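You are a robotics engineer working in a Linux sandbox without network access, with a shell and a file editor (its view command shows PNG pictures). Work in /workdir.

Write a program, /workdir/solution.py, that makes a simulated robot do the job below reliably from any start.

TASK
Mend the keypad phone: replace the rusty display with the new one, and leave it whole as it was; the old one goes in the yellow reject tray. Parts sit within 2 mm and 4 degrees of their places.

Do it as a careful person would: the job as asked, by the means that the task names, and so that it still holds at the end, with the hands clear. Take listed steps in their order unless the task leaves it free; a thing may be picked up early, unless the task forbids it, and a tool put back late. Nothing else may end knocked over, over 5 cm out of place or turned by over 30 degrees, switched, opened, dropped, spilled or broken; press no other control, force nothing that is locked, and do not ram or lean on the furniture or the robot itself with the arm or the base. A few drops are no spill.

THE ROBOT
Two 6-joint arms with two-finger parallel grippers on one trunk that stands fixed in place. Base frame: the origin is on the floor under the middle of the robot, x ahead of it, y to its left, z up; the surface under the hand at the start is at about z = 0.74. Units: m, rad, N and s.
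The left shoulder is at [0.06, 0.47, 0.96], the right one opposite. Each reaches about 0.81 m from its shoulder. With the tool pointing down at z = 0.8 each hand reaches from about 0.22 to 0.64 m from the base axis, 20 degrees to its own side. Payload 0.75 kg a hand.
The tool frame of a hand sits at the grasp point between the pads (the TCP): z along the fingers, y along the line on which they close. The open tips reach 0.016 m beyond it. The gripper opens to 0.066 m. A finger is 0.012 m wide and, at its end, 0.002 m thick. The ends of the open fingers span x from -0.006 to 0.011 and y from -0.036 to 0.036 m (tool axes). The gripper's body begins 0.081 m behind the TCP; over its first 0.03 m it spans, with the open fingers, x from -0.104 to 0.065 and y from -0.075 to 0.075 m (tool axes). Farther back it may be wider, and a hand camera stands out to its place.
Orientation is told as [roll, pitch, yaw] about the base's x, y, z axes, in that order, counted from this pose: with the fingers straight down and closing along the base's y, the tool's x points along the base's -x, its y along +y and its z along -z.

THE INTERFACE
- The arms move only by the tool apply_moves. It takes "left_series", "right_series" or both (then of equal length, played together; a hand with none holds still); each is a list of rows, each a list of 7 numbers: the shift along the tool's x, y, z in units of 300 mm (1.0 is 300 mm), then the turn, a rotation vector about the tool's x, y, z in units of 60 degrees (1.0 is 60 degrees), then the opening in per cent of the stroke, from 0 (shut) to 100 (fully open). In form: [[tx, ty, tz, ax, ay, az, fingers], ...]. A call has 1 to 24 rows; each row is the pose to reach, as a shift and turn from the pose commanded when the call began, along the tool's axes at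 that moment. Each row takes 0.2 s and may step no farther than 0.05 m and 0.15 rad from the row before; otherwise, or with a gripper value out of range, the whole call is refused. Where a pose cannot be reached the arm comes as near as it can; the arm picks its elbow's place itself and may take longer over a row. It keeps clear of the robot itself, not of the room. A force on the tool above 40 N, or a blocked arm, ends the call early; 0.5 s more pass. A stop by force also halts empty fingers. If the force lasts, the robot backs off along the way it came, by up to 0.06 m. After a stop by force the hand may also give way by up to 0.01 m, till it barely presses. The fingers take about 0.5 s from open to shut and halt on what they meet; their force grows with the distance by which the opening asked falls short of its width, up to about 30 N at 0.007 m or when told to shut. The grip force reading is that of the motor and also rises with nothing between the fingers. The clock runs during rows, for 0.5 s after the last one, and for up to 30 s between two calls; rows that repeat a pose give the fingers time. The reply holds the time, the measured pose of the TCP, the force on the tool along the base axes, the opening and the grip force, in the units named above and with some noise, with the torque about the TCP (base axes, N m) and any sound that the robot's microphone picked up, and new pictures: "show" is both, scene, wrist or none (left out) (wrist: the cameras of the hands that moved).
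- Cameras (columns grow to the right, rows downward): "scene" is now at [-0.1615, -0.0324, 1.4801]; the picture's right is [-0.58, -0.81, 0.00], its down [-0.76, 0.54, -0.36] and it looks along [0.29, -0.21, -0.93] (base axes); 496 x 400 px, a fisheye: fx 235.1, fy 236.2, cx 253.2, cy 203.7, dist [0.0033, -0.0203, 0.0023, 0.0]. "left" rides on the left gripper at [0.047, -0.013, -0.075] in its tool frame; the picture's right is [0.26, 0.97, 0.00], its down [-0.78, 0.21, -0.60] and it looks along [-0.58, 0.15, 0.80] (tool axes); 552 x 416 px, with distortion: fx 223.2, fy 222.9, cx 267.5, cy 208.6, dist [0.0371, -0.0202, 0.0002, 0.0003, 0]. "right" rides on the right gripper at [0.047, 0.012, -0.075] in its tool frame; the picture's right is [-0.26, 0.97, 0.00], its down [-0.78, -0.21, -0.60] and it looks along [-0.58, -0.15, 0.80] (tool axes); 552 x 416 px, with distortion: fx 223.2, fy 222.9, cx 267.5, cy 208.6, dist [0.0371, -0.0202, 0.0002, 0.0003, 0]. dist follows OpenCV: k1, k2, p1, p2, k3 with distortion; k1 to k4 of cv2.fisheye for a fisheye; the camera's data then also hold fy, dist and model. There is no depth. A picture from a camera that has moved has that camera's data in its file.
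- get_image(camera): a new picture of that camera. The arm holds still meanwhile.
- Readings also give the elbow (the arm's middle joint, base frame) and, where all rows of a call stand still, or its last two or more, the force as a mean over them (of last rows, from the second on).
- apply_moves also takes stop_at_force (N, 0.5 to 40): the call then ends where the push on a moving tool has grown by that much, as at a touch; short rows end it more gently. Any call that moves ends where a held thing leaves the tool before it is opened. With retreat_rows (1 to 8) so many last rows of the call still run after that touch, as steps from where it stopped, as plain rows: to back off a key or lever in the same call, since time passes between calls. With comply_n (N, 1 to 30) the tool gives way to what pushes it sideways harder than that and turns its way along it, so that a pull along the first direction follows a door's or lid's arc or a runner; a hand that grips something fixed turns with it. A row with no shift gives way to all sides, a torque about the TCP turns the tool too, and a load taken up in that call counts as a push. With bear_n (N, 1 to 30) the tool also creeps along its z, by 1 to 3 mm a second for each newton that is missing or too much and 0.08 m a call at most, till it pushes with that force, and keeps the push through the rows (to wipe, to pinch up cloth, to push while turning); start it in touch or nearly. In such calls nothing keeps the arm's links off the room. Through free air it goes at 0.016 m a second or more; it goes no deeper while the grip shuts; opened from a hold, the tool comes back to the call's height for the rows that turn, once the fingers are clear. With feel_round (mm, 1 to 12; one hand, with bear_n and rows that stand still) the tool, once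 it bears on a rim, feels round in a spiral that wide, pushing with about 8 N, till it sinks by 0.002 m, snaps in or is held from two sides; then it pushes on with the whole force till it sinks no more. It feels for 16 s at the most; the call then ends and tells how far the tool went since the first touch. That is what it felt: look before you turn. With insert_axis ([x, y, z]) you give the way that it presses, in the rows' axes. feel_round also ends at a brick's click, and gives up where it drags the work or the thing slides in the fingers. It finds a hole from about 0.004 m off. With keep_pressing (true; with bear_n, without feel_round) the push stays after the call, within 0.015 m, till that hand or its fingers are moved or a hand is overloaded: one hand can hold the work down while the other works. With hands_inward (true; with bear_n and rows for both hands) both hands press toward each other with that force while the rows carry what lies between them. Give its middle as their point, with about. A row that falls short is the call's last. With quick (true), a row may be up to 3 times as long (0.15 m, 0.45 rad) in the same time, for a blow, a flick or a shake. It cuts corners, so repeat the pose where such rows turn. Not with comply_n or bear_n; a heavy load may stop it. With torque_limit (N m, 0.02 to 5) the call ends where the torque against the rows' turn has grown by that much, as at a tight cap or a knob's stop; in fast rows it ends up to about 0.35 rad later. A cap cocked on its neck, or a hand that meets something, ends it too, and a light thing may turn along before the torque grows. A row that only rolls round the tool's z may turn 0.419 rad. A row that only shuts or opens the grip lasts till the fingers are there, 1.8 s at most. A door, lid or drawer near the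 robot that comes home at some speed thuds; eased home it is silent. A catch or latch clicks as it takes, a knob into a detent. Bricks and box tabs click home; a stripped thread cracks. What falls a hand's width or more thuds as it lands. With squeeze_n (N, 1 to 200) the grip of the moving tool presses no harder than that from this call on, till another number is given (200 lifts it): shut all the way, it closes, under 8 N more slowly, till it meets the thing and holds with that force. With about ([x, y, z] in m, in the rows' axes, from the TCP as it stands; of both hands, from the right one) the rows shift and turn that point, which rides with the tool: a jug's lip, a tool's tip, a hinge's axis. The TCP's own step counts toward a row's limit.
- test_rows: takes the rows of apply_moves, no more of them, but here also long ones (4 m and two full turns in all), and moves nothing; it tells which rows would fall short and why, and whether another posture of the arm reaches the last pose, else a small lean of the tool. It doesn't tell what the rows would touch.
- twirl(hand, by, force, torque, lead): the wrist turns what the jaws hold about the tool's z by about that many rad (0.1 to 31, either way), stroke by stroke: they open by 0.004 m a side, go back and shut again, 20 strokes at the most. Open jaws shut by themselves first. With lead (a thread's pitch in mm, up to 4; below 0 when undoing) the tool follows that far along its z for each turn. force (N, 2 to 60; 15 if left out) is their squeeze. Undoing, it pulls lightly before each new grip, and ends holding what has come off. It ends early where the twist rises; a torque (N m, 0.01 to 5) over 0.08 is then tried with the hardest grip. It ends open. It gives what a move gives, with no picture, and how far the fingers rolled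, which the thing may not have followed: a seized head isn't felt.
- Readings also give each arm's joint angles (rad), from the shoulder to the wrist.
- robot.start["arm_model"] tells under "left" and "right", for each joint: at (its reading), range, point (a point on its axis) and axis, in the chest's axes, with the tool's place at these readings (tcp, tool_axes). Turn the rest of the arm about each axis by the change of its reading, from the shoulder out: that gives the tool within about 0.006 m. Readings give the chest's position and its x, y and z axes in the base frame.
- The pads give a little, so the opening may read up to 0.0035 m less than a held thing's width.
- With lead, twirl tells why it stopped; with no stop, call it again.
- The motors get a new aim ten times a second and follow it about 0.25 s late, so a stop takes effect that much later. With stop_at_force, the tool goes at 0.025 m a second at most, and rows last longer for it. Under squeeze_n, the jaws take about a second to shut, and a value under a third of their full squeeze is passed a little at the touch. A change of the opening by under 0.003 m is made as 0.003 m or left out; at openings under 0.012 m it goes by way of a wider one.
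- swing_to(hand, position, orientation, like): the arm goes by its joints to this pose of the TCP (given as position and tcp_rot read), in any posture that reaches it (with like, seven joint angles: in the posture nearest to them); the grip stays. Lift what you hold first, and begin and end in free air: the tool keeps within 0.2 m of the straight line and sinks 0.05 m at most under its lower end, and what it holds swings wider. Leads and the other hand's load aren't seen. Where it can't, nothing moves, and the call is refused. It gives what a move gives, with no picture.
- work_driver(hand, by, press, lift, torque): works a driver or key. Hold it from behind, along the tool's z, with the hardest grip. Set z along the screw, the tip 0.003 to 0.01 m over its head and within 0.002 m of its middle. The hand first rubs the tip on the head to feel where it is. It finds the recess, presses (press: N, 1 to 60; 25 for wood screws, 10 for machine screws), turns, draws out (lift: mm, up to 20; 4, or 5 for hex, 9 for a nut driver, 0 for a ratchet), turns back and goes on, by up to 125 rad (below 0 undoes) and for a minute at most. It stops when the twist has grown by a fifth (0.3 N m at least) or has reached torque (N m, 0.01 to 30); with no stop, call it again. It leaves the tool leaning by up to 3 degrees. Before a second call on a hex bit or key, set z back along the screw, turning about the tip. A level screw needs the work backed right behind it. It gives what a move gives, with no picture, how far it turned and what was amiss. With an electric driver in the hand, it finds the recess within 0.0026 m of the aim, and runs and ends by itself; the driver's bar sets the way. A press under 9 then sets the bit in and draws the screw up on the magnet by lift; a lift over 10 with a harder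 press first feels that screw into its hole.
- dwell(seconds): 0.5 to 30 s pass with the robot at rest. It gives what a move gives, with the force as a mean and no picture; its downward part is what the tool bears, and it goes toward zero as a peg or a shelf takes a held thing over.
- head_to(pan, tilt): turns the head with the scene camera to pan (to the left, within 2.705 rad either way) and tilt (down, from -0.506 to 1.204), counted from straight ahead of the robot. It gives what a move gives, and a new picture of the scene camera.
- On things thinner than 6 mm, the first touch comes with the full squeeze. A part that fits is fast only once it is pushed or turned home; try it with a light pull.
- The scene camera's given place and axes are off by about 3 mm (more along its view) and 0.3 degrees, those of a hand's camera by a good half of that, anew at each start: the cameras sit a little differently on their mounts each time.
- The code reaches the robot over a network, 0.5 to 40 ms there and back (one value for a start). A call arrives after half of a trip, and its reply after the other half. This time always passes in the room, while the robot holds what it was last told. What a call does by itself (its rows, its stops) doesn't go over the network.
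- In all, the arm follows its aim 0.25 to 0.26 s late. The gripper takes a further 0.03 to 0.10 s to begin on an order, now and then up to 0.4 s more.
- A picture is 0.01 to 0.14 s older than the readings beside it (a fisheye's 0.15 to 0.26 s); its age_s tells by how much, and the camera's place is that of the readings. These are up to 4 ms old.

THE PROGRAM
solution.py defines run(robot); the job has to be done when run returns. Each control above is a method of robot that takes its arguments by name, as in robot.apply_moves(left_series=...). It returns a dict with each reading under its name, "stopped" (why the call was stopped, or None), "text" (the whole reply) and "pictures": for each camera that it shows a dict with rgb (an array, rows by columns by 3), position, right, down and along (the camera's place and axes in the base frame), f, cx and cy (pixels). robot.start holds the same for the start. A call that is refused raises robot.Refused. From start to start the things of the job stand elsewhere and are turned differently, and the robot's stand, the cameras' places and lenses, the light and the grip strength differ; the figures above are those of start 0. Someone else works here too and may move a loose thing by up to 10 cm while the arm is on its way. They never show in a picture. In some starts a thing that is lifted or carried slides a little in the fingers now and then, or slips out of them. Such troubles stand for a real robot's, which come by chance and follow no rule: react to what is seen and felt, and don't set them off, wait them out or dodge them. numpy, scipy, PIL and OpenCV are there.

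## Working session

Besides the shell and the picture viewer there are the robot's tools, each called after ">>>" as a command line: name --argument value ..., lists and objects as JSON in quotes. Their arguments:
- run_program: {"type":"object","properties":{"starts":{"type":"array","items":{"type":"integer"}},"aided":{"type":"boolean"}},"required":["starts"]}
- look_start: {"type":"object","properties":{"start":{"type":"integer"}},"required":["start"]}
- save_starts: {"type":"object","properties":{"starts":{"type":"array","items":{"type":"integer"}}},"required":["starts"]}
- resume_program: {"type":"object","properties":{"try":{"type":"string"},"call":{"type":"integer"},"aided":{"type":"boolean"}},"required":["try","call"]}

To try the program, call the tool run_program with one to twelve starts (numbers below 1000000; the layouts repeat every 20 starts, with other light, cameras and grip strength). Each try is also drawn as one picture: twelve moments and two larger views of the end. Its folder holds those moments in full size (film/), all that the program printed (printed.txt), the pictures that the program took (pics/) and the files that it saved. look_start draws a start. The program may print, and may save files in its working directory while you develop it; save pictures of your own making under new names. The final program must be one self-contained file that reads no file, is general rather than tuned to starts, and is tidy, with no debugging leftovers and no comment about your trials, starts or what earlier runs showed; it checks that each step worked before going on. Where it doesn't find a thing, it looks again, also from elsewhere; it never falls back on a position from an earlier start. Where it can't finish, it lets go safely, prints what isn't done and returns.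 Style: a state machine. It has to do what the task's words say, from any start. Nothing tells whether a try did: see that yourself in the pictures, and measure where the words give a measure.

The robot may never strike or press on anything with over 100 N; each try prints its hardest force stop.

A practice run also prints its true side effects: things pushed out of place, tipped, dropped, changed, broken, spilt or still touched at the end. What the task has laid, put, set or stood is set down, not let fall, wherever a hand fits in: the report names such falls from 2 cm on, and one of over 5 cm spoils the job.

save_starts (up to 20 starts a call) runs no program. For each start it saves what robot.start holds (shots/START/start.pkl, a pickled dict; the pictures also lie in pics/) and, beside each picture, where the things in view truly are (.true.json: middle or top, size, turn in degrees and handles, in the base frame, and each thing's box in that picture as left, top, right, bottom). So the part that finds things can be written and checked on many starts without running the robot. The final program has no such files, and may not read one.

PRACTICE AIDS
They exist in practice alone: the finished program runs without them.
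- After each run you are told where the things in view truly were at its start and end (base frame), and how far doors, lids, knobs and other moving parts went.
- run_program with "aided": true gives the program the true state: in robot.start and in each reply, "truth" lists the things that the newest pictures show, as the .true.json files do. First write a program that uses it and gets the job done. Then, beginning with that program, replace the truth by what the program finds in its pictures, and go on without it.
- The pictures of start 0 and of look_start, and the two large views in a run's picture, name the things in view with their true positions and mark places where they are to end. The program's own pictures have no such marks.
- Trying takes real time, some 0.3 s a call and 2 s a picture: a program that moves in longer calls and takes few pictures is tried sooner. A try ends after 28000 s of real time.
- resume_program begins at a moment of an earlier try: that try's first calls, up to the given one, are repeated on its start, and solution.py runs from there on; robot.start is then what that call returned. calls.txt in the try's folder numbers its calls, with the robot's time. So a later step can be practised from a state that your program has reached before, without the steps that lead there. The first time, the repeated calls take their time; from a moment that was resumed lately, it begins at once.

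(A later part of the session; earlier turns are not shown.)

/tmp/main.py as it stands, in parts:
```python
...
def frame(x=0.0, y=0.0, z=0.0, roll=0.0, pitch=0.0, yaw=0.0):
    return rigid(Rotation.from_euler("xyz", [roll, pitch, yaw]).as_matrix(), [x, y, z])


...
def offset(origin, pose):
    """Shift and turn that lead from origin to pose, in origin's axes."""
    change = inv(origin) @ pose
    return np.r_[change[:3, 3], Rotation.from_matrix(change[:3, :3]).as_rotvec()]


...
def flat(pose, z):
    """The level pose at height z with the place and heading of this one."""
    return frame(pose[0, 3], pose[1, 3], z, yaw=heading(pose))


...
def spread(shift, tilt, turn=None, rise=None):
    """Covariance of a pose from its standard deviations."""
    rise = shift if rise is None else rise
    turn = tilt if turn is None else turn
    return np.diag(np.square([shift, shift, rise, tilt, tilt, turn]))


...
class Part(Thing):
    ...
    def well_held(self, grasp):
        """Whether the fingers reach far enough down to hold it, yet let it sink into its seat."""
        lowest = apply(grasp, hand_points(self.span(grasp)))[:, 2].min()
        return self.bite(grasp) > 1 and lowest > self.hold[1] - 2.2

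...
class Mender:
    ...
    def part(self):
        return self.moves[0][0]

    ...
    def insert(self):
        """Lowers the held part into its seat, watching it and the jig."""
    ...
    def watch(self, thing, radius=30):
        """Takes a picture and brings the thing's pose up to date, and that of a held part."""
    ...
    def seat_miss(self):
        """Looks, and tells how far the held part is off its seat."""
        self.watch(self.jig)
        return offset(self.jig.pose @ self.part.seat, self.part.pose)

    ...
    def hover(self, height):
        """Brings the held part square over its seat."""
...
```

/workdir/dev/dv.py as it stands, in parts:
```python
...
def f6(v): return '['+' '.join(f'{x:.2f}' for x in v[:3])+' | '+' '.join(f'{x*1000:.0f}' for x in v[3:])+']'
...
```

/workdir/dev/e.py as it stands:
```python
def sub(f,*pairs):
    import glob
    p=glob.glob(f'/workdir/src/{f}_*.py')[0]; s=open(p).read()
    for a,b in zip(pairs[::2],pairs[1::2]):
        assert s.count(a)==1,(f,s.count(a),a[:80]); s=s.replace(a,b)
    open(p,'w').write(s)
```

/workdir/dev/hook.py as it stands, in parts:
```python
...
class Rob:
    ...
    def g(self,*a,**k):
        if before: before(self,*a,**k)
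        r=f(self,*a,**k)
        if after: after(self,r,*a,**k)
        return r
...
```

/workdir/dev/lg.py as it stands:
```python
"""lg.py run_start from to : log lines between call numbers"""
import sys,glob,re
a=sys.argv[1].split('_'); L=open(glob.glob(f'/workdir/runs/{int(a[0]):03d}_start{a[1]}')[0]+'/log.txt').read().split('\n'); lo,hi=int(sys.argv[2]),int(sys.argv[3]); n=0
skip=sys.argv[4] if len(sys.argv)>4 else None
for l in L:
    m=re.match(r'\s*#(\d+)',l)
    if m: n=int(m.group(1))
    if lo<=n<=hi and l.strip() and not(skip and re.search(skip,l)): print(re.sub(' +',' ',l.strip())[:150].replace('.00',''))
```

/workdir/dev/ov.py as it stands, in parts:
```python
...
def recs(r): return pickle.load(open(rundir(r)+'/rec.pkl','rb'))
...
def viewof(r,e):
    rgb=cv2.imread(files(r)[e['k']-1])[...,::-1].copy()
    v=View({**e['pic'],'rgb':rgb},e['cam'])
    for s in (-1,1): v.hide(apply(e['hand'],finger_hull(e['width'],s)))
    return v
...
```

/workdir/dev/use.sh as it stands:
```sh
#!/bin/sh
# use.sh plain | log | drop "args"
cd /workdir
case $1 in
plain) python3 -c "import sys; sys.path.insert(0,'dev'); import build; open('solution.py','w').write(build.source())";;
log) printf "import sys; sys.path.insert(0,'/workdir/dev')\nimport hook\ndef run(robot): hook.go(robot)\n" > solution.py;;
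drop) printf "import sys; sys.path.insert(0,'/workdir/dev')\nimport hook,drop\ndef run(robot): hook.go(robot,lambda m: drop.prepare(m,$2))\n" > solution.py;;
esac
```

>>> run_program --starts '[63,70,71,72,73,74,75,76,77,78,79]'

```text
start 63: the program ran to its end; ended at 541 s after 582 calls; force stops 0; side effects: none; picture: runs/044_start63/film.png
truly, at the start (base frame, m): new display middle [0.445, 0.033, 0.757], turned -121.0 degrees; front shell middle [0.385, -0.16, 0.771], turned -90.0 degrees; battery cover middle [0.385, -0.16, 0.778], turned -90.0 degrees; rejects top [0.305, 0.03, 0.744], turned -87.0 degrees; yellow reject tray middle [0.305, 0.03, 0.751], turned -87.0 degrees; parts board middle [0.445, 0.033, 0.747], turned -120.0 degrees; parts board middle [0.355, -0.36, 0.747], turned -90.0 degrees; leaflet middle [0.66, -0.118, 0.873], turned -83.0 degrees; yellow small plug middle [0.431, 0.304, 0.744], turned -90.0 degrees; orange keypad phone middle [0.546, 0.278, 0.772], turned -90.0 degrees; yellow lead middle [0.289, 0.325, 0.742]; yellow wide plug middle [0.431, 0.346, 0.744], turned -90.0 degrees; purple phone middle [0.567, 0.366, 0.772], turned -90.0 degrees
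truly, at the end (base frame, m): new display middle [0.406, -0.16, 0.771], turned -90.0 degrees; front shell middle [0.385, -0.16, 0.771], turned -90.0 degrees; battery cover middle [0.385, -0.16, 0.778], turned -90.0 degrees; rusty display middle [0.306, 0.032, 0.746], turned -87.0 degrees; rejects top [0.305, 0.03, 0.744], turned -87.0 degrees; yellow lead middle [0.289, 0.325, 0.742]; parts board middle [0.355, -0.36, 0.747], turned -90.0 degrees; yellow wide plug middle [0.431, 0.346, 0.744], turned -90.0 degrees; green phone middle [0.564, 0.454, 0.772], turned -90.0 degrees; purple phone middle [0.567, 0.366, 0.772], turned -90.0 degrees; orange keypad phone middle [0.546, 0.278, 0.772], turned -90.0 degrees; yellow reject tray middle [0.305, 0.03, 0.751], turned -87.0 degrees

start 70: the program ran to its end; ended at 497 s after 523 calls; force stops 0; side effects: none; picture: runs/044_start70/film.png
truly, at the start (base frame, m): new display middle [0.443, 0.103, 0.757], turned -95.0 degrees; front shell middle [0.385, -0.11, 0.771], turned -90.0 degrees; battery cover middle [0.385, -0.11, 0.778], turned -90.0 degrees; rejects top [0.305, 0.08, 0.744], turned -87.0 degrees; yellow reject tray middle [0.305, 0.08, 0.751], turned -87.0 degrees; parts board middle [0.355, -0.31, 0.747], turned -90.0 degrees; parts board middle [0.443, 0.103, 0.747], turned -94.0 degrees; leaflet middle [0.61, -0.123, 0.873], turned -90.0 degrees; yellow lead middle [0.289, 0.375, 0.742]
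truly, at the end (base frame, m): new display middle [0.406, -0.11, 0.771], turned -90.0 degrees; front shell middle [0.385, -0.11, 0.771], turned -90.0 degrees; battery cover middle [0.385, -0.11, 0.778], turned -90.0 degrees; rusty display middle [0.306, 0.08, 0.746], turned -41.0 degrees; rejects top [0.305, 0.08, 0.744], turned -87.0 degrees; yellow lead middle [0.289, 0.375, 0.742]; parts board middle [0.355, -0.31, 0.747], turned -90.0 degrees; orange keypad phone middle [0.546, 0.328, 0.772], turned -90.0 degrees; purple phone middle [0.567, 0.416, 0.772], turned -90.0 degrees; green phone middle [0.564, 0.504, 0.772], turned -90.0 degrees; yellow reject tray middle [0.305, 0.08, 0.751], turned -87.0 degrees; parts board middle [0.443, 0.103, 0.747], turned -94.0 degrees; leaflet middle [0.61, -0.123, 0.873], turned -90.0 degrees

start 71: the program ran to its end; ended at 530 s after 563 calls; force stops 0; side effects: none; picture: runs/044_start71/film.png
truly, at the start (base frame, m): new display middle [0.459, 0.013, 0.757], turned -121.0 degrees; front shell middle [0.385, -0.11, 0.771], turned -90.0 degrees; battery cover middle [0.385, -0.11, 0.778], turned -90.0 degrees; rejects top [0.305, 0.08, 0.744], turned -87.0 degrees; yellow reject tray middle [0.305, 0.08, 0.751], turned -87.0 degrees; parts board middle [0.459, 0.013, 0.747], turned -120.0 degrees; parts board middle [0.355, -0.31, 0.747], turned -90.0 degrees; yellow small plug middle [0.431, 0.354, 0.744], turned -90.0 degrees; orange keypad phone middle [0.546, 0.328, 0.772], turned -90.0 degrees; yellow lead middle [0.289, 0.375, 0.742]; leaflet middle [0.7, -0.053, 0.873], turned -85.0 degrees; yellow wide plug middle [0.431, 0.396, 0.744], turned -90.0 degrees
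truly, at the end (base frame, m): new display middle [0.406, -0.11, 0.771], turned -90.0 degrees; front shell middle [0.385, -0.11, 0.771], turned -90.0 degrees; battery cover middle [0.385, -0.11, 0.778], turned -90.0 degrees; rusty display middle [0.305, 0.079, 0.746], turned -179.0 degrees; rejects top [0.305, 0.08, 0.744], turned -87.0 degrees; yellow lead middle [0.289, 0.375, 0.742]; parts board middle [0.355, -0.31, 0.747], turned -90.0 degrees; yellow small plug middle [0.431, 0.354, 0.744], turned -90.0 degrees; orange keypad phone middle [0.546, 0.328, 0.772], turned -90.0 degrees; purple phone middle [0.567, 0.416, 0.772], turned -90.0 degrees; green phone middle [0.564, 0.504, 0.772], turned -90.0 degrees; yellow reject tray middle [0.305, 0.08, 0.751], turned -87.0 degrees

start 72: the program ran to its end; ended at 511 s after 550 calls; force stops 0; side effects: none; picture: runs/044_start72/film.png
truly, at the start (base frame, m): new display middle [0.426, 0.072, 0.757], turned -83.0 degrees; front shell middle [0.385, -0.11, 0.771], turned -90.0 degrees; battery cover middle [0.385, -0.11, 0.778], turned -90.0 degrees; rejects top [0.305, 0.08, 0.744], turned -87.0 degrees; yellow reject tray middle [0.305, 0.08, 0.751], turned -87.0 degrees; parts board middle [0.355, -0.31, 0.747], turned -90.0 degrees; parts board middle [0.426, 0.072, 0.747], turned -82.0 degrees; leaflet middle [0.652, -0.067, 0.873], turned -79.0 degrees; yellow small plug middle [0.431, 0.354, 0.744], turned -90.0 degrees; yellow lead middle [0.289, 0.375, 0.742]; orange keypad phone middle [0.546, 0.328, 0.772], turned -90.0 degrees; yellow wide plug middle [0.431, 0.396, 0.744], turned -90.0 degrees; purple phone middle [0.567, 0.416, 0.772], turned -90.0 degrees
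truly, at the end (base frame, m): new display middle [0.406, -0.11, 0.771], turned -90.0 degrees; front shell middle [0.385, -0.11, 0.771], turned -90.0 degrees; battery cover middle [0.385, -0.11, 0.778], turned -90.0 degrees; rusty display middle [0.305, 0.082, 0.746], turned -18.0 degrees; rejects top [0.305, 0.08, 0.744], turned -87.0 degrees; yellow lead middle [0.289, 0.375, 0.742]; parts board middle [0.355, -0.31, 0.747], turned -90.0 degrees; orange keypad phone middle [0.546, 0.328, 0.772], turned -90.0 degrees; purple phone middle [0.567, 0.416, 0.772], turned -90.0 degrees; green phone middle [0.564, 0.504, 0.772], turned -90.0 degrees; yellow reject tray middle [0.305, 0.08, 0.751], turned -87.0 degrees; parts board middle [0.426, 0.072, 0.747], turned -82.0 degrees

start 73: the program ran to its end; ended at 570 s after 597 calls; force stops 0; side effects: none; picture: runs/044_start73/film.png
truly, at the start (base frame, m): new display middle [0.422, 0.195, 0.757], turned -125.0 degrees; front shell middle [0.435, -0.06, 0.771], turned -90.0 degrees; battery cover middle [0.435, -0.06, 0.778], turned -90.0 degrees; rejects top [0.372, 0.066, 0.744], turned 6.0 degrees; yellow reject tray middle [0.372, 0.066, 0.751], turned 6.0 degrees; parts board middle [0.422, 0.195, 0.747], turned -124.0 degrees; parts board middle [0.405, -0.26, 0.747], turned -90.0 degrees; yellow lead middle [0.339, 0.425, 0.742]; orange keypad phone middle [0.596, 0.378, 0.772], turned -90.0 degrees
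truly, at the end (base frame, m): new display middle [0.456, -0.06, 0.771], turned -90.0 degrees; phone board middle [0.435, -0.06, 0.775], turned -90.0 degrees; front shell middle [0.435, -0.06, 0.771], turned -90.0 degrees; battery cover middle [0.435, -0.06, 0.778], turned -90.0 degrees; rusty display middle [0.374, 0.063, 0.746], turned -174.0 degrees; rejects top [0.376, 0.065, 0.744], turned 6.0 degrees; yellow lead middle [0.339, 0.425, 0.742]; parts board middle [0.405, -0.26, 0.747], turned -90.0 degrees; yellow wide plug middle [0.481, 0.446, 0.744], turned -90.0 degrees; parts board middle [0.422, 0.195, 0.747], turned -124.0 degrees; orange keypad phone middle [0.596, 0.378, 0.772], turned -90.0 degrees; purple phone middle [0.617, 0.466, 0.772], turned -90.0 degrees; green phone middle [0.614, 0.554, 0.772], turned -90.0 degrees; yellow reject tray middle [0.376, 0.065, 0.751], turned 6.0 degrees

start 74: the program ran to its end; ended at 557 s after 599 calls; force stops 0; side effects: none; picture: runs/044_start74/film.png
truly, at the start (base frame, m): new display middle [0.431, 0.076, 0.757], turned -97.0 degrees; front shell middle [0.385, -0.11, 0.771], turned -90.0 degrees; battery cover middle [0.385, -0.11, 0.778], turned -90.0 degrees; rejects top [0.305, 0.08, 0.744], turned -87.0 degrees; parts board middle [0.431, 0.076, 0.747], turned -96.0 degrees; yellow reject tray middle [0.305, 0.08, 0.751], turned -87.0 degrees; yellow small plug middle [0.431, 0.354, 0.744], turned -90.0 degrees; orange keypad phone middle [0.546, 0.328, 0.772], turned -90.0 degrees; yellow lead middle [0.289, 0.375, 0.742]; yellow wide plug middle [0.431, 0.396, 0.744], turned -90.0 degrees; parts board middle [0.355, -0.31, 0.747], turned -90.0 degrees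; leaflet middle [0.643, -0.088, 0.873], turned -95.0 degrees; purple phone middle [0.567, 0.416, 0.772], turned -90.0 degrees; brown pin plug middle [0.435, 0.472, 0.744], turned -90.0 degrees
truly, at the end (base frame, m): new display middle [0.406, -0.11, 0.771], turned -90.0 degrees; front shell middle [0.385, -0.11, 0.771], turned -90.0 degrees; battery cover middle [0.385, -0.11, 0.778], turned -90.0 degrees; rusty display middle [0.307, 0.082, 0.746], turned -19.0 degrees; rejects top [0.305, 0.08, 0.744], turned -87.0 degrees; yellow lead middle [0.289, 0.375, 0.742]; parts board middle [0.355, -0.31, 0.747], turned -90.0 degrees; orange keypad phone middle [0.546, 0.328, 0.772], turned -90.0 degrees; purple phone middle [0.567, 0.416, 0.772], turned -90.0 degrees; green phone middle [0.564, 0.504, 0.772], turned -90.0 degrees; yellow reject tray middle [0.305, 0.08, 0.751], turned -87.0 degrees; parts board middle [0.431, 0.076, 0.747], turned -96.0 degrees

start 75: the program ran to its end; ended at 523 s after 528 calls; force stops 0; side effects: none; picture: runs/044_start75/film.png
truly, at the start (base frame, m): new display middle [0.476, 0.085, 0.757], turned -76.0 degrees; front shell middle [0.385, -0.11, 0.771], turned -90.0 degrees; battery cover middle [0.385, -0.11, 0.778], turned -90.0 degrees; rejects top [0.305, 0.08, 0.744], turned -87.0 degrees; yellow reject tray middle [0.305, 0.08, 0.751], turned -87.0 degrees; parts board middle [0.476, 0.085, 0.747], turned -75.0 degrees; parts board middle [0.355, -0.31, 0.747], turned -90.0 degrees; yellow small plug middle [0.431, 0.354, 0.744], turned -90.0 degrees; yellow lead middle [0.289, 0.375, 0.742]; orange keypad phone middle [0.546, 0.328, 0.772], turned -90.0 degrees; yellow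 wide plug middle [0.431, 0.396, 0.744], turned -90.0 degrees
truly, at the end (base frame, m): new display middle [0.406, -0.11, 0.771], turned -90.0 degrees; front shell middle [0.385, -0.11, 0.771], turned -90.0 degrees; battery cover middle [0.385, -0.11, 0.778], turned -89.0 degrees; rusty display middle [0.305, 0.082, 0.746], turned -179.0 degrees; rejects top [0.305, 0.08, 0.744], turned -87.0 degrees; yellow lead middle [0.289, 0.375, 0.742]; parts board middle [0.355, -0.31, 0.747], turned -90.0 degrees; orange keypad phone middle [0.546, 0.328, 0.772], turned -90.0 degrees; purple phone middle [0.567, 0.416, 0.772], turned -90.0 degrees; green phone middle [0.564, 0.504, 0.772], turned -90.0 degrees; yellow reject tray middle [0.305, 0.08, 0.751], turned -87.0 degrees; parts board middle [0.476, 0.085, 0.747], turned -75.0 degrees

start 76: the program ran to its end; ended at 535 s after 552 calls; force stops 0; side effects: none; picture: runs/044_start76/film.png
truly, at the start (base frame, m): new display middle [0.467, 0.061, 0.757], turned -82.0 degrees; front shell middle [0.385, -0.11, 0.771], turned -90.0 degrees; battery cover middle [0.385, -0.11, 0.778], turned -90.0 degrees; rejects top [0.305, 0.08, 0.744], turned -87.0 degrees; yellow reject tray middle [0.305, 0.08, 0.751], turned -87.0 degrees; parts board middle [0.467, 0.061, 0.747], turned -81.0 degrees; parts board middle [0.355, -0.31, 0.747], turned -90.0 degrees; yellow lead middle [0.289, 0.375, 0.742]; leaflet middle [0.652, 0.004, 0.873], turned -84.0 degrees; orange keypad phone middle [0.546, 0.328, 0.772], turned -90.0 degrees; yellow wide plug middle [0.431, 0.396, 0.744], turned -90.0 degrees; purple phone middle [0.567, 0.416, 0.772], turned -90.0 degrees
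truly, at the end (base frame, m): new display middle [0.406, -0.11, 0.771], turned -90.0 degrees; phone board middle [0.385, -0.11, 0.775], turned -90.0 degrees; blue battery middle [0.369, -0.11, 0.781], turned -90.0 degrees; front shell middle [0.385, -0.11, 0.771], turned -90.0 degrees; inner chassis middle [0.385, -0.11, 0.777], turned -90.0 degrees; battery cover middle [0.385, -0.11, 0.778], turned -90.0 degrees; rusty display middle [0.305, 0.081, 0.746], turned -41.0 degrees; rejects top [0.305, 0.08, 0.744], turned -87.0 degrees; yellow lead middle [0.289, 0.375, 0.742]; parts board middle [0.355, -0.31, 0.747], turned -90.0 degrees; yellow wide plug middle [0.431, 0.396, 0.744], turned -90.0 degrees; orange keypad phone middle [0.546, 0.328, 0.772], turned -90.0 degrees; purple phone middle [0.567, 0.416, 0.772], turned -90.0 degrees; green phone middle [0.564, 0.504, 0.772], turned -90.0 degrees; yellow reject tray middle [0.305, 0.08, 0.751], turned -87.0 degrees; parts board middle [0.467, 0.061, 0.747], turned -81.0 degrees

start 77: the program ran to its end; ended at 578 s after 608 calls; force stops 0; side effects: none; picture: runs/044_start77/film.png
truly, at the start (base frame, m): new display middle [0.474, 0.046, 0.757], turned -89.0 degrees; front shell middle [0.435, -0.06, 0.771], turned -90.0 degrees; battery cover middle [0.435, -0.06, 0.778], turned -90.0 degrees; rejects top [0.355, 0.13, 0.744], turned -87.0 degrees; yellow reject tray middle [0.355, 0.13, 0.751], turned -87.0 degrees; parts board middle [0.405, -0.26, 0.747], turned -90.0 degrees; parts board middle [0.474, 0.046, 0.747], turned -88.0 degrees
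truly, at the end (base frame, m): new display middle [0.456, -0.06, 0.771], turned -90.0 degrees; front shell middle [0.435, -0.06, 0.771], turned -90.0 degrees; battery cover middle [0.435, -0.06, 0.778], turned -90.0 degrees; rusty display middle [0.358, 0.128, 0.746], turned -87.0 degrees; rejects top [0.355, 0.129, 0.744], turned -87.0 degrees; yellow lead middle [0.339, 0.425, 0.742]; parts board middle [0.405, -0.26, 0.747], turned -90.0 degrees; yellow reject tray middle [0.355, 0.129, 0.751], turned -87.0 degrees; orange keypad phone middle [0.596, 0.378, 0.772], turned -90.0 degrees; purple phone middle [0.617, 0.466, 0.772], turned -90.0 degrees; green phone middle [0.614, 0.554, 0.772], turned -90.0 degrees

start 78: the program ran to its end; ended at 562 s after 648 calls; force stops 0; side effects: none; picture: runs/044_start78/film.png
truly, at the start (base frame, m): new display middle [0.47, -0.003, 0.757], turned -91.0 degrees; front shell middle [0.385, -0.11, 0.771], turned -90.0 degrees; battery cover middle [0.385, -0.11, 0.778], turned -90.0 degrees; rejects top [0.305, 0.08, 0.744], turned -87.0 degrees; parts board middle [0.355, -0.31, 0.747], turned -90.0 degrees; yellow reject tray middle [0.305, 0.08, 0.751], turned -87.0 degrees; parts board middle [0.47, -0.003, 0.747], turned -90.0 degrees; leaflet middle [0.672, -0.092, 0.873], turned -78.0 degrees; yellow lead middle [0.289, 0.375, 0.742]
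truly, at the end (base frame, m): new display middle [0.406, -0.11, 0.771], turned -90.0 degrees; front shell middle [0.385, -0.11, 0.771], turned -90.0 degrees; battery cover middle [0.385, -0.11, 0.778], turned -90.0 degrees; rusty display middle [0.305, 0.081, 0.746], turned -179.0 degrees; rejects top [0.305, 0.08, 0.744], turned -87.0 degrees; yellow lead middle [0.289, 0.375, 0.742]; parts board middle [0.355, -0.31, 0.747], turned -90.0 degrees; yellow wide plug middle [0.431, 0.396, 0.744], turned -90.0 degrees; orange keypad phone middle [0.546, 0.328, 0.772], turned -90.0 degrees; purple phone middle [0.567, 0.416, 0.772], turned -90.0 degrees; green phone middle [0.564, 0.504, 0.772], turned -90.0 degrees; yellow reject tray middle [0.305, 0.08, 0.751], turned -87.0 degrees

start 79: the program ran to its end; ended at 528 s after 554 calls; force stops 0; side effects: none; picture: runs/044_start79/film.png
truly, at the start (base frame, m): new display middle [0.478, 0.092, 0.757], turned -130.0 degrees; front shell middle [0.385, -0.11, 0.771], turned -90.0 degrees; battery cover middle [0.385, -0.11, 0.778], turned -90.0 degrees; rejects top [0.305, 0.08, 0.744], turned -87.0 degrees; yellow reject tray middle [0.305, 0.08, 0.751], turned -87.0 degrees; parts board middle [0.478, 0.092, 0.747], turned -129.0 degrees; parts board middle [0.355, -0.31, 0.747], turned -90.0 degrees; yellow small plug middle [0.431, 0.354, 0.744], turned -90.0 degrees; yellow lead middle [0.289, 0.375, 0.742]; orange keypad phone middle [0.546, 0.328, 0.772], turned -90.0 degrees; yellow wide plug middle [0.431, 0.396, 0.744], turned -90.0 degrees
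truly, at the end (base frame, m): new display middle [0.406, -0.11, 0.771], turned -90.0 degrees; front shell middle [0.385, -0.11, 0.771], turned -90.0 degrees; battery cover middle [0.385, -0.11, 0.778], turned -90.0 degrees; rusty display middle [0.31, 0.078, 0.746], turned -65.0 degrees; rejects top [0.307, 0.077, 0.744], turned -87.0 degrees; yellow lead middle [0.289, 0.375, 0.742]; parts board middle [0.355, -0.31, 0.747], turned -90.0 degrees; orange keypad phone middle [0.546, 0.328, 0.772], turned -90.0 degrees; purple phone middle [0.567, 0.416, 0.772], turned -90.0 degrees; green phone middle [0.564, 0.504, 0.772], turned -90.0 degrees; yellow reject tray middle [0.307, 0.077, 0.751], turned -87.0 degrees; parts board middle [0.478, 0.092, 0.747], turned -129.0 degrees
```

```bash
cd /workdir; cat solution.py; python3 dev/sm.py 44; grep -h "PRINT" runs/044_*/log.txt | cut -c1-140; for s in 73 79; do echo "--- $s"; grep "reject tray \(ok\|NO\)\|  plan\|aside" runs/044_start$s/log.txt | cut -c1-120; done
```

```text
import sys; sys.path.insert(0,'/workdir/dev')
import hook
def run(robot): hook.go(robot)
044_63  cov:L bat:L cha:L boa:L rus:L new:LIg boa:Ig cha:I<it has shifted in fingers>#341LIgP bat:Ig cov:IgP END#579 
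044_70  cov:L bat:L cha:L boa:L rus:L new:LIg boa:Ig<SLIP>#336 cha:IgP bat:Ig cov:IgP END#520 
044_71  cov:L bat:L cha:L boa:L rus:L new:LIg boa:Ig cha:I<SLIP>#345IgP bat:Ig cov:IgP END#560 
044_72  cov:L bat:L cha:L boa:L rus:L new:LIg boa:Ig cha:IgP bat:Ig cov:IgP END#547 
044_73  cov:L bat:L cha:L boa:L rus:LL new:LIg boa:Ig cha:IgP bat:Ig cov:IgP END#594 
044_74  cov:L bat:L cha:L boa:L rus:L new:LIgg boa:Ig cha:IgP bat:Ig cov:IgP END#596 
044_75  cov:L bat:L cha:L boa:L rus:L new:LIg boa:Ig cha:IgP bat:Ig cov:IgP END#525 
044_76  cov:L bat:L cha:L boa:L rus:L new:L<SLIP>#217SLIg boa:Ig cha:IgP bat:Ig cov:IgP END#549 
044_77  cov:L bat:L cha:L boa:L rus:LL new:LIg boa:Ig cha:IgP bat:Ig cov:IgP END#605 
044_78  cov:L bat:L cha:L boa:L rus:<SLIP>#167L new:Igg boa:Igg cha:IgP bat:Ig cov:IgP END#645 
044_79  cov:L bat:L cha:L boa:L rus:L new:LIg boa:Ig cha:IgP bat:Ig cov:IgP END#551 
PRINT chassis to jig: it has shifted in the fingers
PRINT board to jig: the right arm stopped: stopped in row 4 (right hand): the held thing left the tool; the commanded pose is now the measur
PRINT chassis to jig: the right arm stopped: stopped in row 4 (right hand): the held thing left the tool; the commanded pose is now the meas
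PRINT new display to jig: the left arm stopped: stopped in row 13 (left hand): the held thing left the tool; the commanded pose is now the m
PRINT rusty display to reject tray: the right arm stopped: stopped in row 6 (right hand): the held thing left the tool; the commanded pose i
--- 73
  plan right 0.00  [406.00 -338.04 755.99 | -7 -1 6]
  plan right 0.00  [405.64 -278.04 755.57 | -7 -1 6]
  plan right 0.00  [405.07 -222.19 754.55 | -4 3 7]
  plan right 0.00  [404.91 -161.69 755.24 | -4 0 6]
    #162 reject tray ok 1.00/143/0.9 n2 [375.85 70.00 735.86 | 69 33 -1502]
  plan right 0.00 relay [298.00 -60.00 740.00 | 0 0 0]
  plan left 0.00  [374.06 64.11 744.00 | 0 0 -1502]
    #224 reject tray ok 1.00/90/0.9 n1 [374.17 66.76 735.33 | -5 -25 -1447]
    #238 reject tray ok 1.00/115/0.9 n6 [378.65 65.85 735.72 | -20 -5 -1444]
  plan left 0.00 relay [298.00 -48.00 740.00 | 0 0 0]
  plan right 0.00  [455.38 -56.87 769.00 | 0 0 1]
  plan right 0.00  [434.42 -57.25 772.46 | -2 3 1]
  plan right 0.00  [434.54 -57.29 772.85 | -2 3 1]
  plan right 0.00  [418.63 -57.15 777.76 | -1 2 1]
  plan right 0.00  [434.24 -56.66 769.76 | -1 1 2]
--- 79
  plan right 0.00  [353.99 -390.82 756.45 | -0 -3 -6]
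  plan right 0.00  [354.36 -330.83 756.45 | -0 -3 -6]
  plan right 0.00  [354.98 -274.99 756.45 | 1 -1 -5]
  plan right 0.00  [355.20 -214.92 756.46 | 0 -1 -5]
    #157 reject tray ok 1.00/140/0.9 n2 [311.88 84.09 737.45 | 45 15 14]
  plan right 0.15  [313.25 80.21 744.00 | 0 0 414]
    #177 reject tray ok 0.75/84/0.3 n2 [308.30 79.81 737.97 | 1 0 49]
    #194 reject tray ok 1.00/91/0.9 n1 [311.95 79.33 738.28 | 7 -39 69]
  plan left 0.00 relay [418.00 12.00 740.00 | 0 0 0]
  plan right 0.15  [406.07 -110.26 769.00 | -0 -0 -5]
  plan right 0.00  [385.04 -110.09 772.39 | -1 2 -5]
  plan right 0.00  [384.87 -109.95 772.35 | -2 1 -5]
  plan right 0.00  [368.95 -109.96 777.18 | -2 1 -5]
  plan right 0.00  [384.92 -110.11 769.16 | -1 1 -5]
```

```bash
cd /workdir; python3 dev/lg.py 44_63 322 362 'steer' | cut -c1-140; echo; python3 dev/lg.py 44_70 326 345 'steer' | cut -c1-140; python3 dev/ov.py x 44_63:334 44_63:341
```

```text
#322 board ok 1/214/1.0 n5 [387.36 -168.62 772.95 | -12 -6 -26]
#323 jig ok 0.98/261/0.9 n1 [387.80 -168.49 739.49 | -1 2 -27]
seen board look [-0.49 -0.18 0.46 | -10 -8 1] [0.5 1.12] True
#323 == look chassis > jig
move [1.38 1.10 -1.69 | 2 -8 0] f [ 1.9 1.2 -0.9]
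#325 chassis ok 1/204/0.9 n10 [352.40 -331.05 752.65 | 3 -4 -24]
#325 == pick chassis > jig
plan right 0 [387.85 -168.45 772.19 | -1 2 -27]
open 55.0 -> 54.8 [330.20 -328.81 829.37 | 8 -15 -21] f [-0.2 -0.4 1.4]
move [-1.27 -0.86 -0.12 | 0 4 -0] f [-2.2 -1.9 0.4]
#328 chassis ok 1/204/0.9 n1 [352.19 -330.21 754.43 | 4 -5 -23]
move [0.30 -0.48 0.02 | 1 0 -3] f [0.7 0.1 1.1]
#330 chassis ok 1/204/0.9 n1 [352.10 -330.24 755.68 | 7 -5 -23]
move [-1.18 1.09 -0.58 | -0 4 5] f [ 0.7 -0.3 1.1]
#332 chassis ok 1/204/0.9 n1 [352.09 -330.32 756.02 | 8 -3 -23]
#334 chassis ok 1/204/0.9 n1 [352.15 -330.08 756.33 | 9 -3 -23]
open 0 -> 44.7 [338.96 -330.20 757.06 | 5 3 -19] f [ 0. -0.3 0.2]
#336 chassis ok 1/181/0.9 n1 [351.75 -330.18 756.51 | 4 -2 -24]
-- lift
move [-0.43 -0.74 -0.05 | -1 0 -0] f [-0.2 -0.3 -2.1]
move [-1.56 -0.34 -0.69 | 1 4 1] f [-0.7 0.3 -2.6]
#338 == insert chassis > jig
move [-1.40 -0.15 -0.79 | -3 -1 -2] f [-0.2 0.3 -2.6]
move [-0.49 -0.21 0.26 | 1 2 1] f [-2.7 -2.2 0.5]
-- hover
#341 chassis NO 0.53/182/0.5 n12 [386.90 -169.08 794.46 | -12 95 -39]
PRINT chassis to jig: it has shifted in the fingers
#341 == recover chassis > jig
-- lift
move [1.36 1.33 1.68 | 5 -3 -0] f [ 1.2 1.3 -1.7]
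move [1.29 0.62 -0.36 | 3 -6 -2] f [ 0.8 0.6 -2.5]
#344 == put_aside chassis > jig
aside rails [352.69 -332.03 756 | 2 -7 -28]
#344 == lay chassis > jig
move [1.26 -0.55 -0.67 | 4 -3 2] f [-0.1 1. 1.4]
move [1.18 -0.69 1.20 | -0 -5 3] f [ 2.8 1.5 -1.2]
#347 chassis NO 0.47/178/0.3 n9 [354.03 -331.34 794.74 | 6 53 31]
#347 rails ok 1/62/0.8 n1 [352.13 -366.19 740.93 | 5 1 -26]
-- touch_down
move [-1.28 0.96 -0.52 | -3 3 4] f [-0.2 0.6 1.3]
-- release
open 55.0 -> 54.8 [340.31 -331.95 762.11 | -0 6 -15] f [ 1.5 0.2 -0.7]
move [-0.09 -0.58 -0.18 | -1 4 -2] f [-0.3 0.4 -2.1]
#352 == look chassis > jig
move [-0.31 -1.35 0.23 | -0 0 1] f [-0.5 -0.4 -1.2]
#354 chassis ok 1/204/0.9 n9 [352.41 -330.88 752.02 | 10 -3 -16]
#354 == salvage chassis > jig
#355 rails ok 1/133/0.8 n1 [352.62 -366.44 738.81 | -1 -2 -26]
#355 cover ok 1/80/0.8 n1 [348.44 -452.72 751.86 | 8 4 -30]
#355 battery ok 0.97/93/0.8 n1 [352.58 -387.65 753.66 | 2 15 -32]
#355 == pick chassis > jig
plan right 0 [387.85 -168.45 772.19 | -1 2 -27]
open 55.0 -> 54.8 [327.73 -331.41 841.86 | 0 0 -11] f [0.7 0. 0. ]
move [0.82 0.34 0.87 | 2 -5 0] f [-0.7 -0.8 1.1]
#358 chassis ok 1/204/0.9 n1 [351.83 -329.78 754.63 | 8 -4 -16]
move [1.36 -1.30 -0.28 | 1 1 -2] f [1.5 0.4 1.8]
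#360 chassis ok 1/204/0.9 n1 [351.96 -330.13 755.90 | 9 -4 -15]
move [-0.18 0.22 -0.57 | 2 -0 1] f [0.7 0.8 1.2]
#362 chassis ok 1/204/0.9 n1 [351.79 -330.27 756.05 | 10 -4 -15]

#326 board ok 1/196/1.0 n1 [385.77 -110.60 774.49 | -15 5 -14]
#326 jig ok 0.98/120/0.9 n1 [386.34 -110.30 740.06 | -0 -2 -10]
miss [-0.50 -0.31 1.43 | -15 7 -4]
#328 board ok 1/196/1.0 n1 [386.07 -110.42 773.71 | -16 5 -14]
#328 jig ok 0.97/119/0.9 n1 [386.32 -110.43 740 | -0 -2 -10]
miss [-0.20 0.01 0.71 | -16 6 -4]
#330 board ok 1/196/1.0 n1 [386.34 -110.14 773.33 | -16 2 -13]
#330 jig ok 0.98/118/0.9 n1 [386.40 -110.38 739.93 | 0 -1 -10]
miss [-0.02 0.24 0.40 | -16 4 -3]
#332 board ok 1/196/1.0 n1 [386.25 -109.84 773.27 | -16 -0 -11]
#332 jig ok 0.97/119/0.8 n1 [386.17 -110.23 739.95 | 0 -2 -10]
miss [0.14 0.39 0.33 | -16 1 -1]
push [-4] [386.06 -109.56 770.75 | -8 -3 -8] f [ 0. -0.5 14.1]
#334 board ok 1/196/1.0 n1 [386.35 -109.93 773.28 | -16 -1 -11]
#334 jig ok 0.97/118/0.8 n1 [386.19 -110.28 739.98 | -0 -2 -10]
-- release
open 48.0 -> 49.7 [385.94 -109.87 769.56 | -9 -1 -8] f [-1.6 -0.8 0.2]
## STOP stopped in row 4 (right hand): the held thing left the tool; the commanded pose is now the measured one
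PRINT board to jig: the right arm stopped: stopped in row 4 (right hand): the held thing left the tool; the commanded pose is now the measur
#336 == recover board > jig
-- release
open 48.0 -> 47.9 [386.13 -108.93 781.70 | -11 1 -5] f [-1.2 -0.7 -1.6]
move [2.98 2.67 8.20 | 11 -12 -1] f [-0.1 -0.3 -1.9]
#339 == look board > jig
move [0.94 -0.13 -0.86 | 1 -0 -4] f [ 3.2 3.3 -1.3]
#341 board ok 1/214/1.0 n5 [386.64 -110.55 772.76 | -3 -8 -11]
#342 jig ok 0.98/257/0.9 n1 [386.55 -110.88 739.93 | -1 1 -11]
seen board look [0.05 0.32 -0.17 | -2 -9 -0] [0.32 0.37] True
#342 == look chassis > jig
move [0.84 2.66 -0.12 | 0 -0 -5] f [2.9 1.5 0.1]
#344 chassis ok 1/204/0.9 n9 [355.71 -275.91 753.37 | 14 -8 -6]
#344 == pick chassis > jig
plan right 0 [386.58 -110.86 772.63 | -1 1 -11]
open 55.0 -> 54.9 [332.18 -273.61 832.25 | 2 -3 -9] f [ 0. -1. -0.5]
move [-0.71 0.86 -0.11 | -2 -2 1] f [1.3 0.7 2.1]
```

View /workdir/pics/v.png

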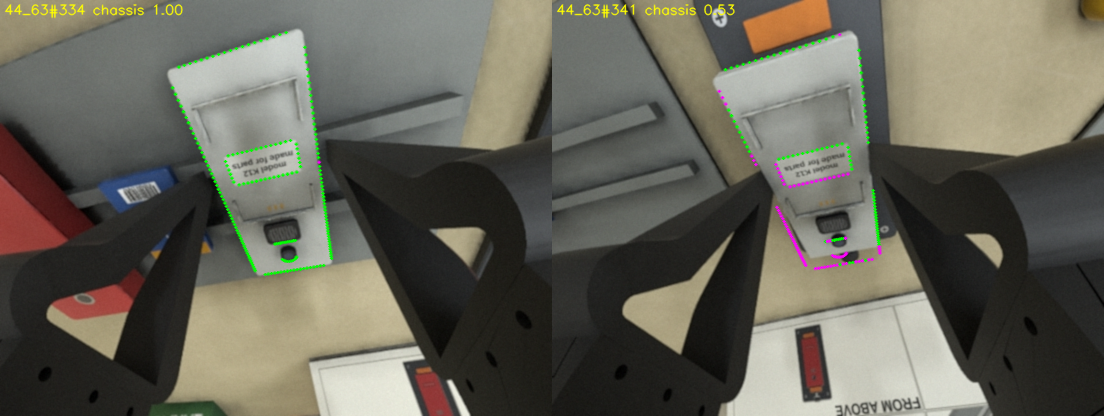

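```bash
cd /workdir/dev; cat > /tmp/t.py <<'E'
import sys; sys.path.insert(0,'/workdir/dev')
from hook import *
import ov
R=ov.recs('44_63')
good=[e for e in R if e['n']==336 and e['name']=='chassis'][-1]; grip=inv(good['hand'])@good['pose']
for n in (341,347):
    e=[e for e in R if e['n']==n and e['name']=='chassis'][-1]; v=ov.viewof('44_63',e); g=e['hand']@grip
    for p in (-.3,-.2,-.1,0,.1,.15,.2,.25,.3,.4):
        f=v.fit(CHASSIS,g@frame(pitch=p),good['cov']+spread(.15,.002)+spread(2,.04),[])
        print(n,p,f'{f.score:.2f}/{f.count}',f6(offset(g,f.pose)))
E
python3 /tmp/t.py
```

```text
341 -0.3 0.35/184 [-0.13 -0.81 2.62 | 10 -250 -56]
341 -0.2 0.37/184 [0.55 -0.54 0.03 | -4 -144 -45]
341 -0.1 0.40/183 [0.22 -0.57 0.40 | -6 -91 -38]
341 0 0.53/182 [-0.37 -0.46 -0.26 | -12 92 -13]
341 0.1 0.65/181 [-0.91 -0.20 -1.97 | -11 136 -6]
341 0.15 0.85/181 [-1.48 0.02 -3.25 | 10 178 -2]
341 0.2 1.00/182 [-0.62 0.01 -3.60 | 5 187 -2]
341 0.25 1.00/182 [-0.63 0.01 -3.57 | 5 188 -2]
341 0.3 0.48/179 [2.00 -0.47 -0.57 | 7 273 9]
341 0.4 0.45/176 [-0.27 -0.60 0.85 | 10 351 19]
347 -0.3 0.35/184 [0.21 -0.76 2.25 | 11 -262 -57]
347 -0.2 0.39/184 [0.73 -0.50 -0.22 | 1 -149 -44]
347 -0.1 0.39/183 [0.43 -0.55 0.16 | -5 -95 -37]
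347 0 0.45/181 [0.06 -0.63 0.95 | -31 45 -17]
347 0.1 0.84/181 [-1.46 0.04 -3.20 | 15 179 -1]
347 0.15 1.00/182 [-0.63 0.02 -3.55 | 7 189 -1]
347 0.2 0.99/182 [-0.64 0.02 -3.53 | 7 189 -1]
347 0.25 0.99/182 [-0.66 0.02 -3.50 | 7 190 -0]
347 0.3 0.54/179 [2.61 -0.30 -1.81 | 12 268 9]
347 0.4 0.49/179 [-0.06 -0.60 0.53 | 8 348 19]
```

```bash
cd /workdir/dev; python3 - <<'E'
from e import sub
sub('e','''PUSH_POINTS = ''','''TIPPINGS = [frame(pitch=sign * angle) for sign in (-1, 1) for angle in (0.12, 0.23, 0.34)]
PUSH_POINTS = ''',
'''    doubt = spread(4, 0.05)     # of a pose that a sweep suggests
''','''    doubt = spread(4, 0.05)     # of a pose that a sweep suggests
    leaps = WIDE_JUMPS          # tried where small jumps do not find it
''',
'((SMALL_JUMPS, SURE), (WIDE_JUMPS, FOUND))','((SMALL_JUMPS, SURE), (self.leaps, FOUND))',
'''    doubt = spread(4, 0.2, 0.05)
''','''    doubt = spread(4, 0.2, 0.05)
    leaps = WIDE_JUMPS + TIPPINGS
''')
sub('f','''        for _ in range(4):
            self.hover(self.part.guide + 4)
''','''        for _ in range(4):
            self.watch(self.jig)
            if not self.part.well_held(inv(self.grip)):
                return self.put_aside
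            self.hover(self.part.guide + 4)
''',
'''        """Brings the held part square over its seat."""
        self.seat_miss()
''','''        """Brings the held part square over its seat."""
''',
'''            self.goal = flat(self.ground.pose @ spot, self.goal[2, 3])
''','''            self.goal = flat(self.ground.pose @ spot, self.goal[2, 3])
        else:
            self.watch(self.part)
''')
E
cd ..; awk 'length>100{print FILENAME":"FNR": "length}' src/*.py; cp -r src /tmp/src_045; dev/use.sh log
```

```text
(no output)
```

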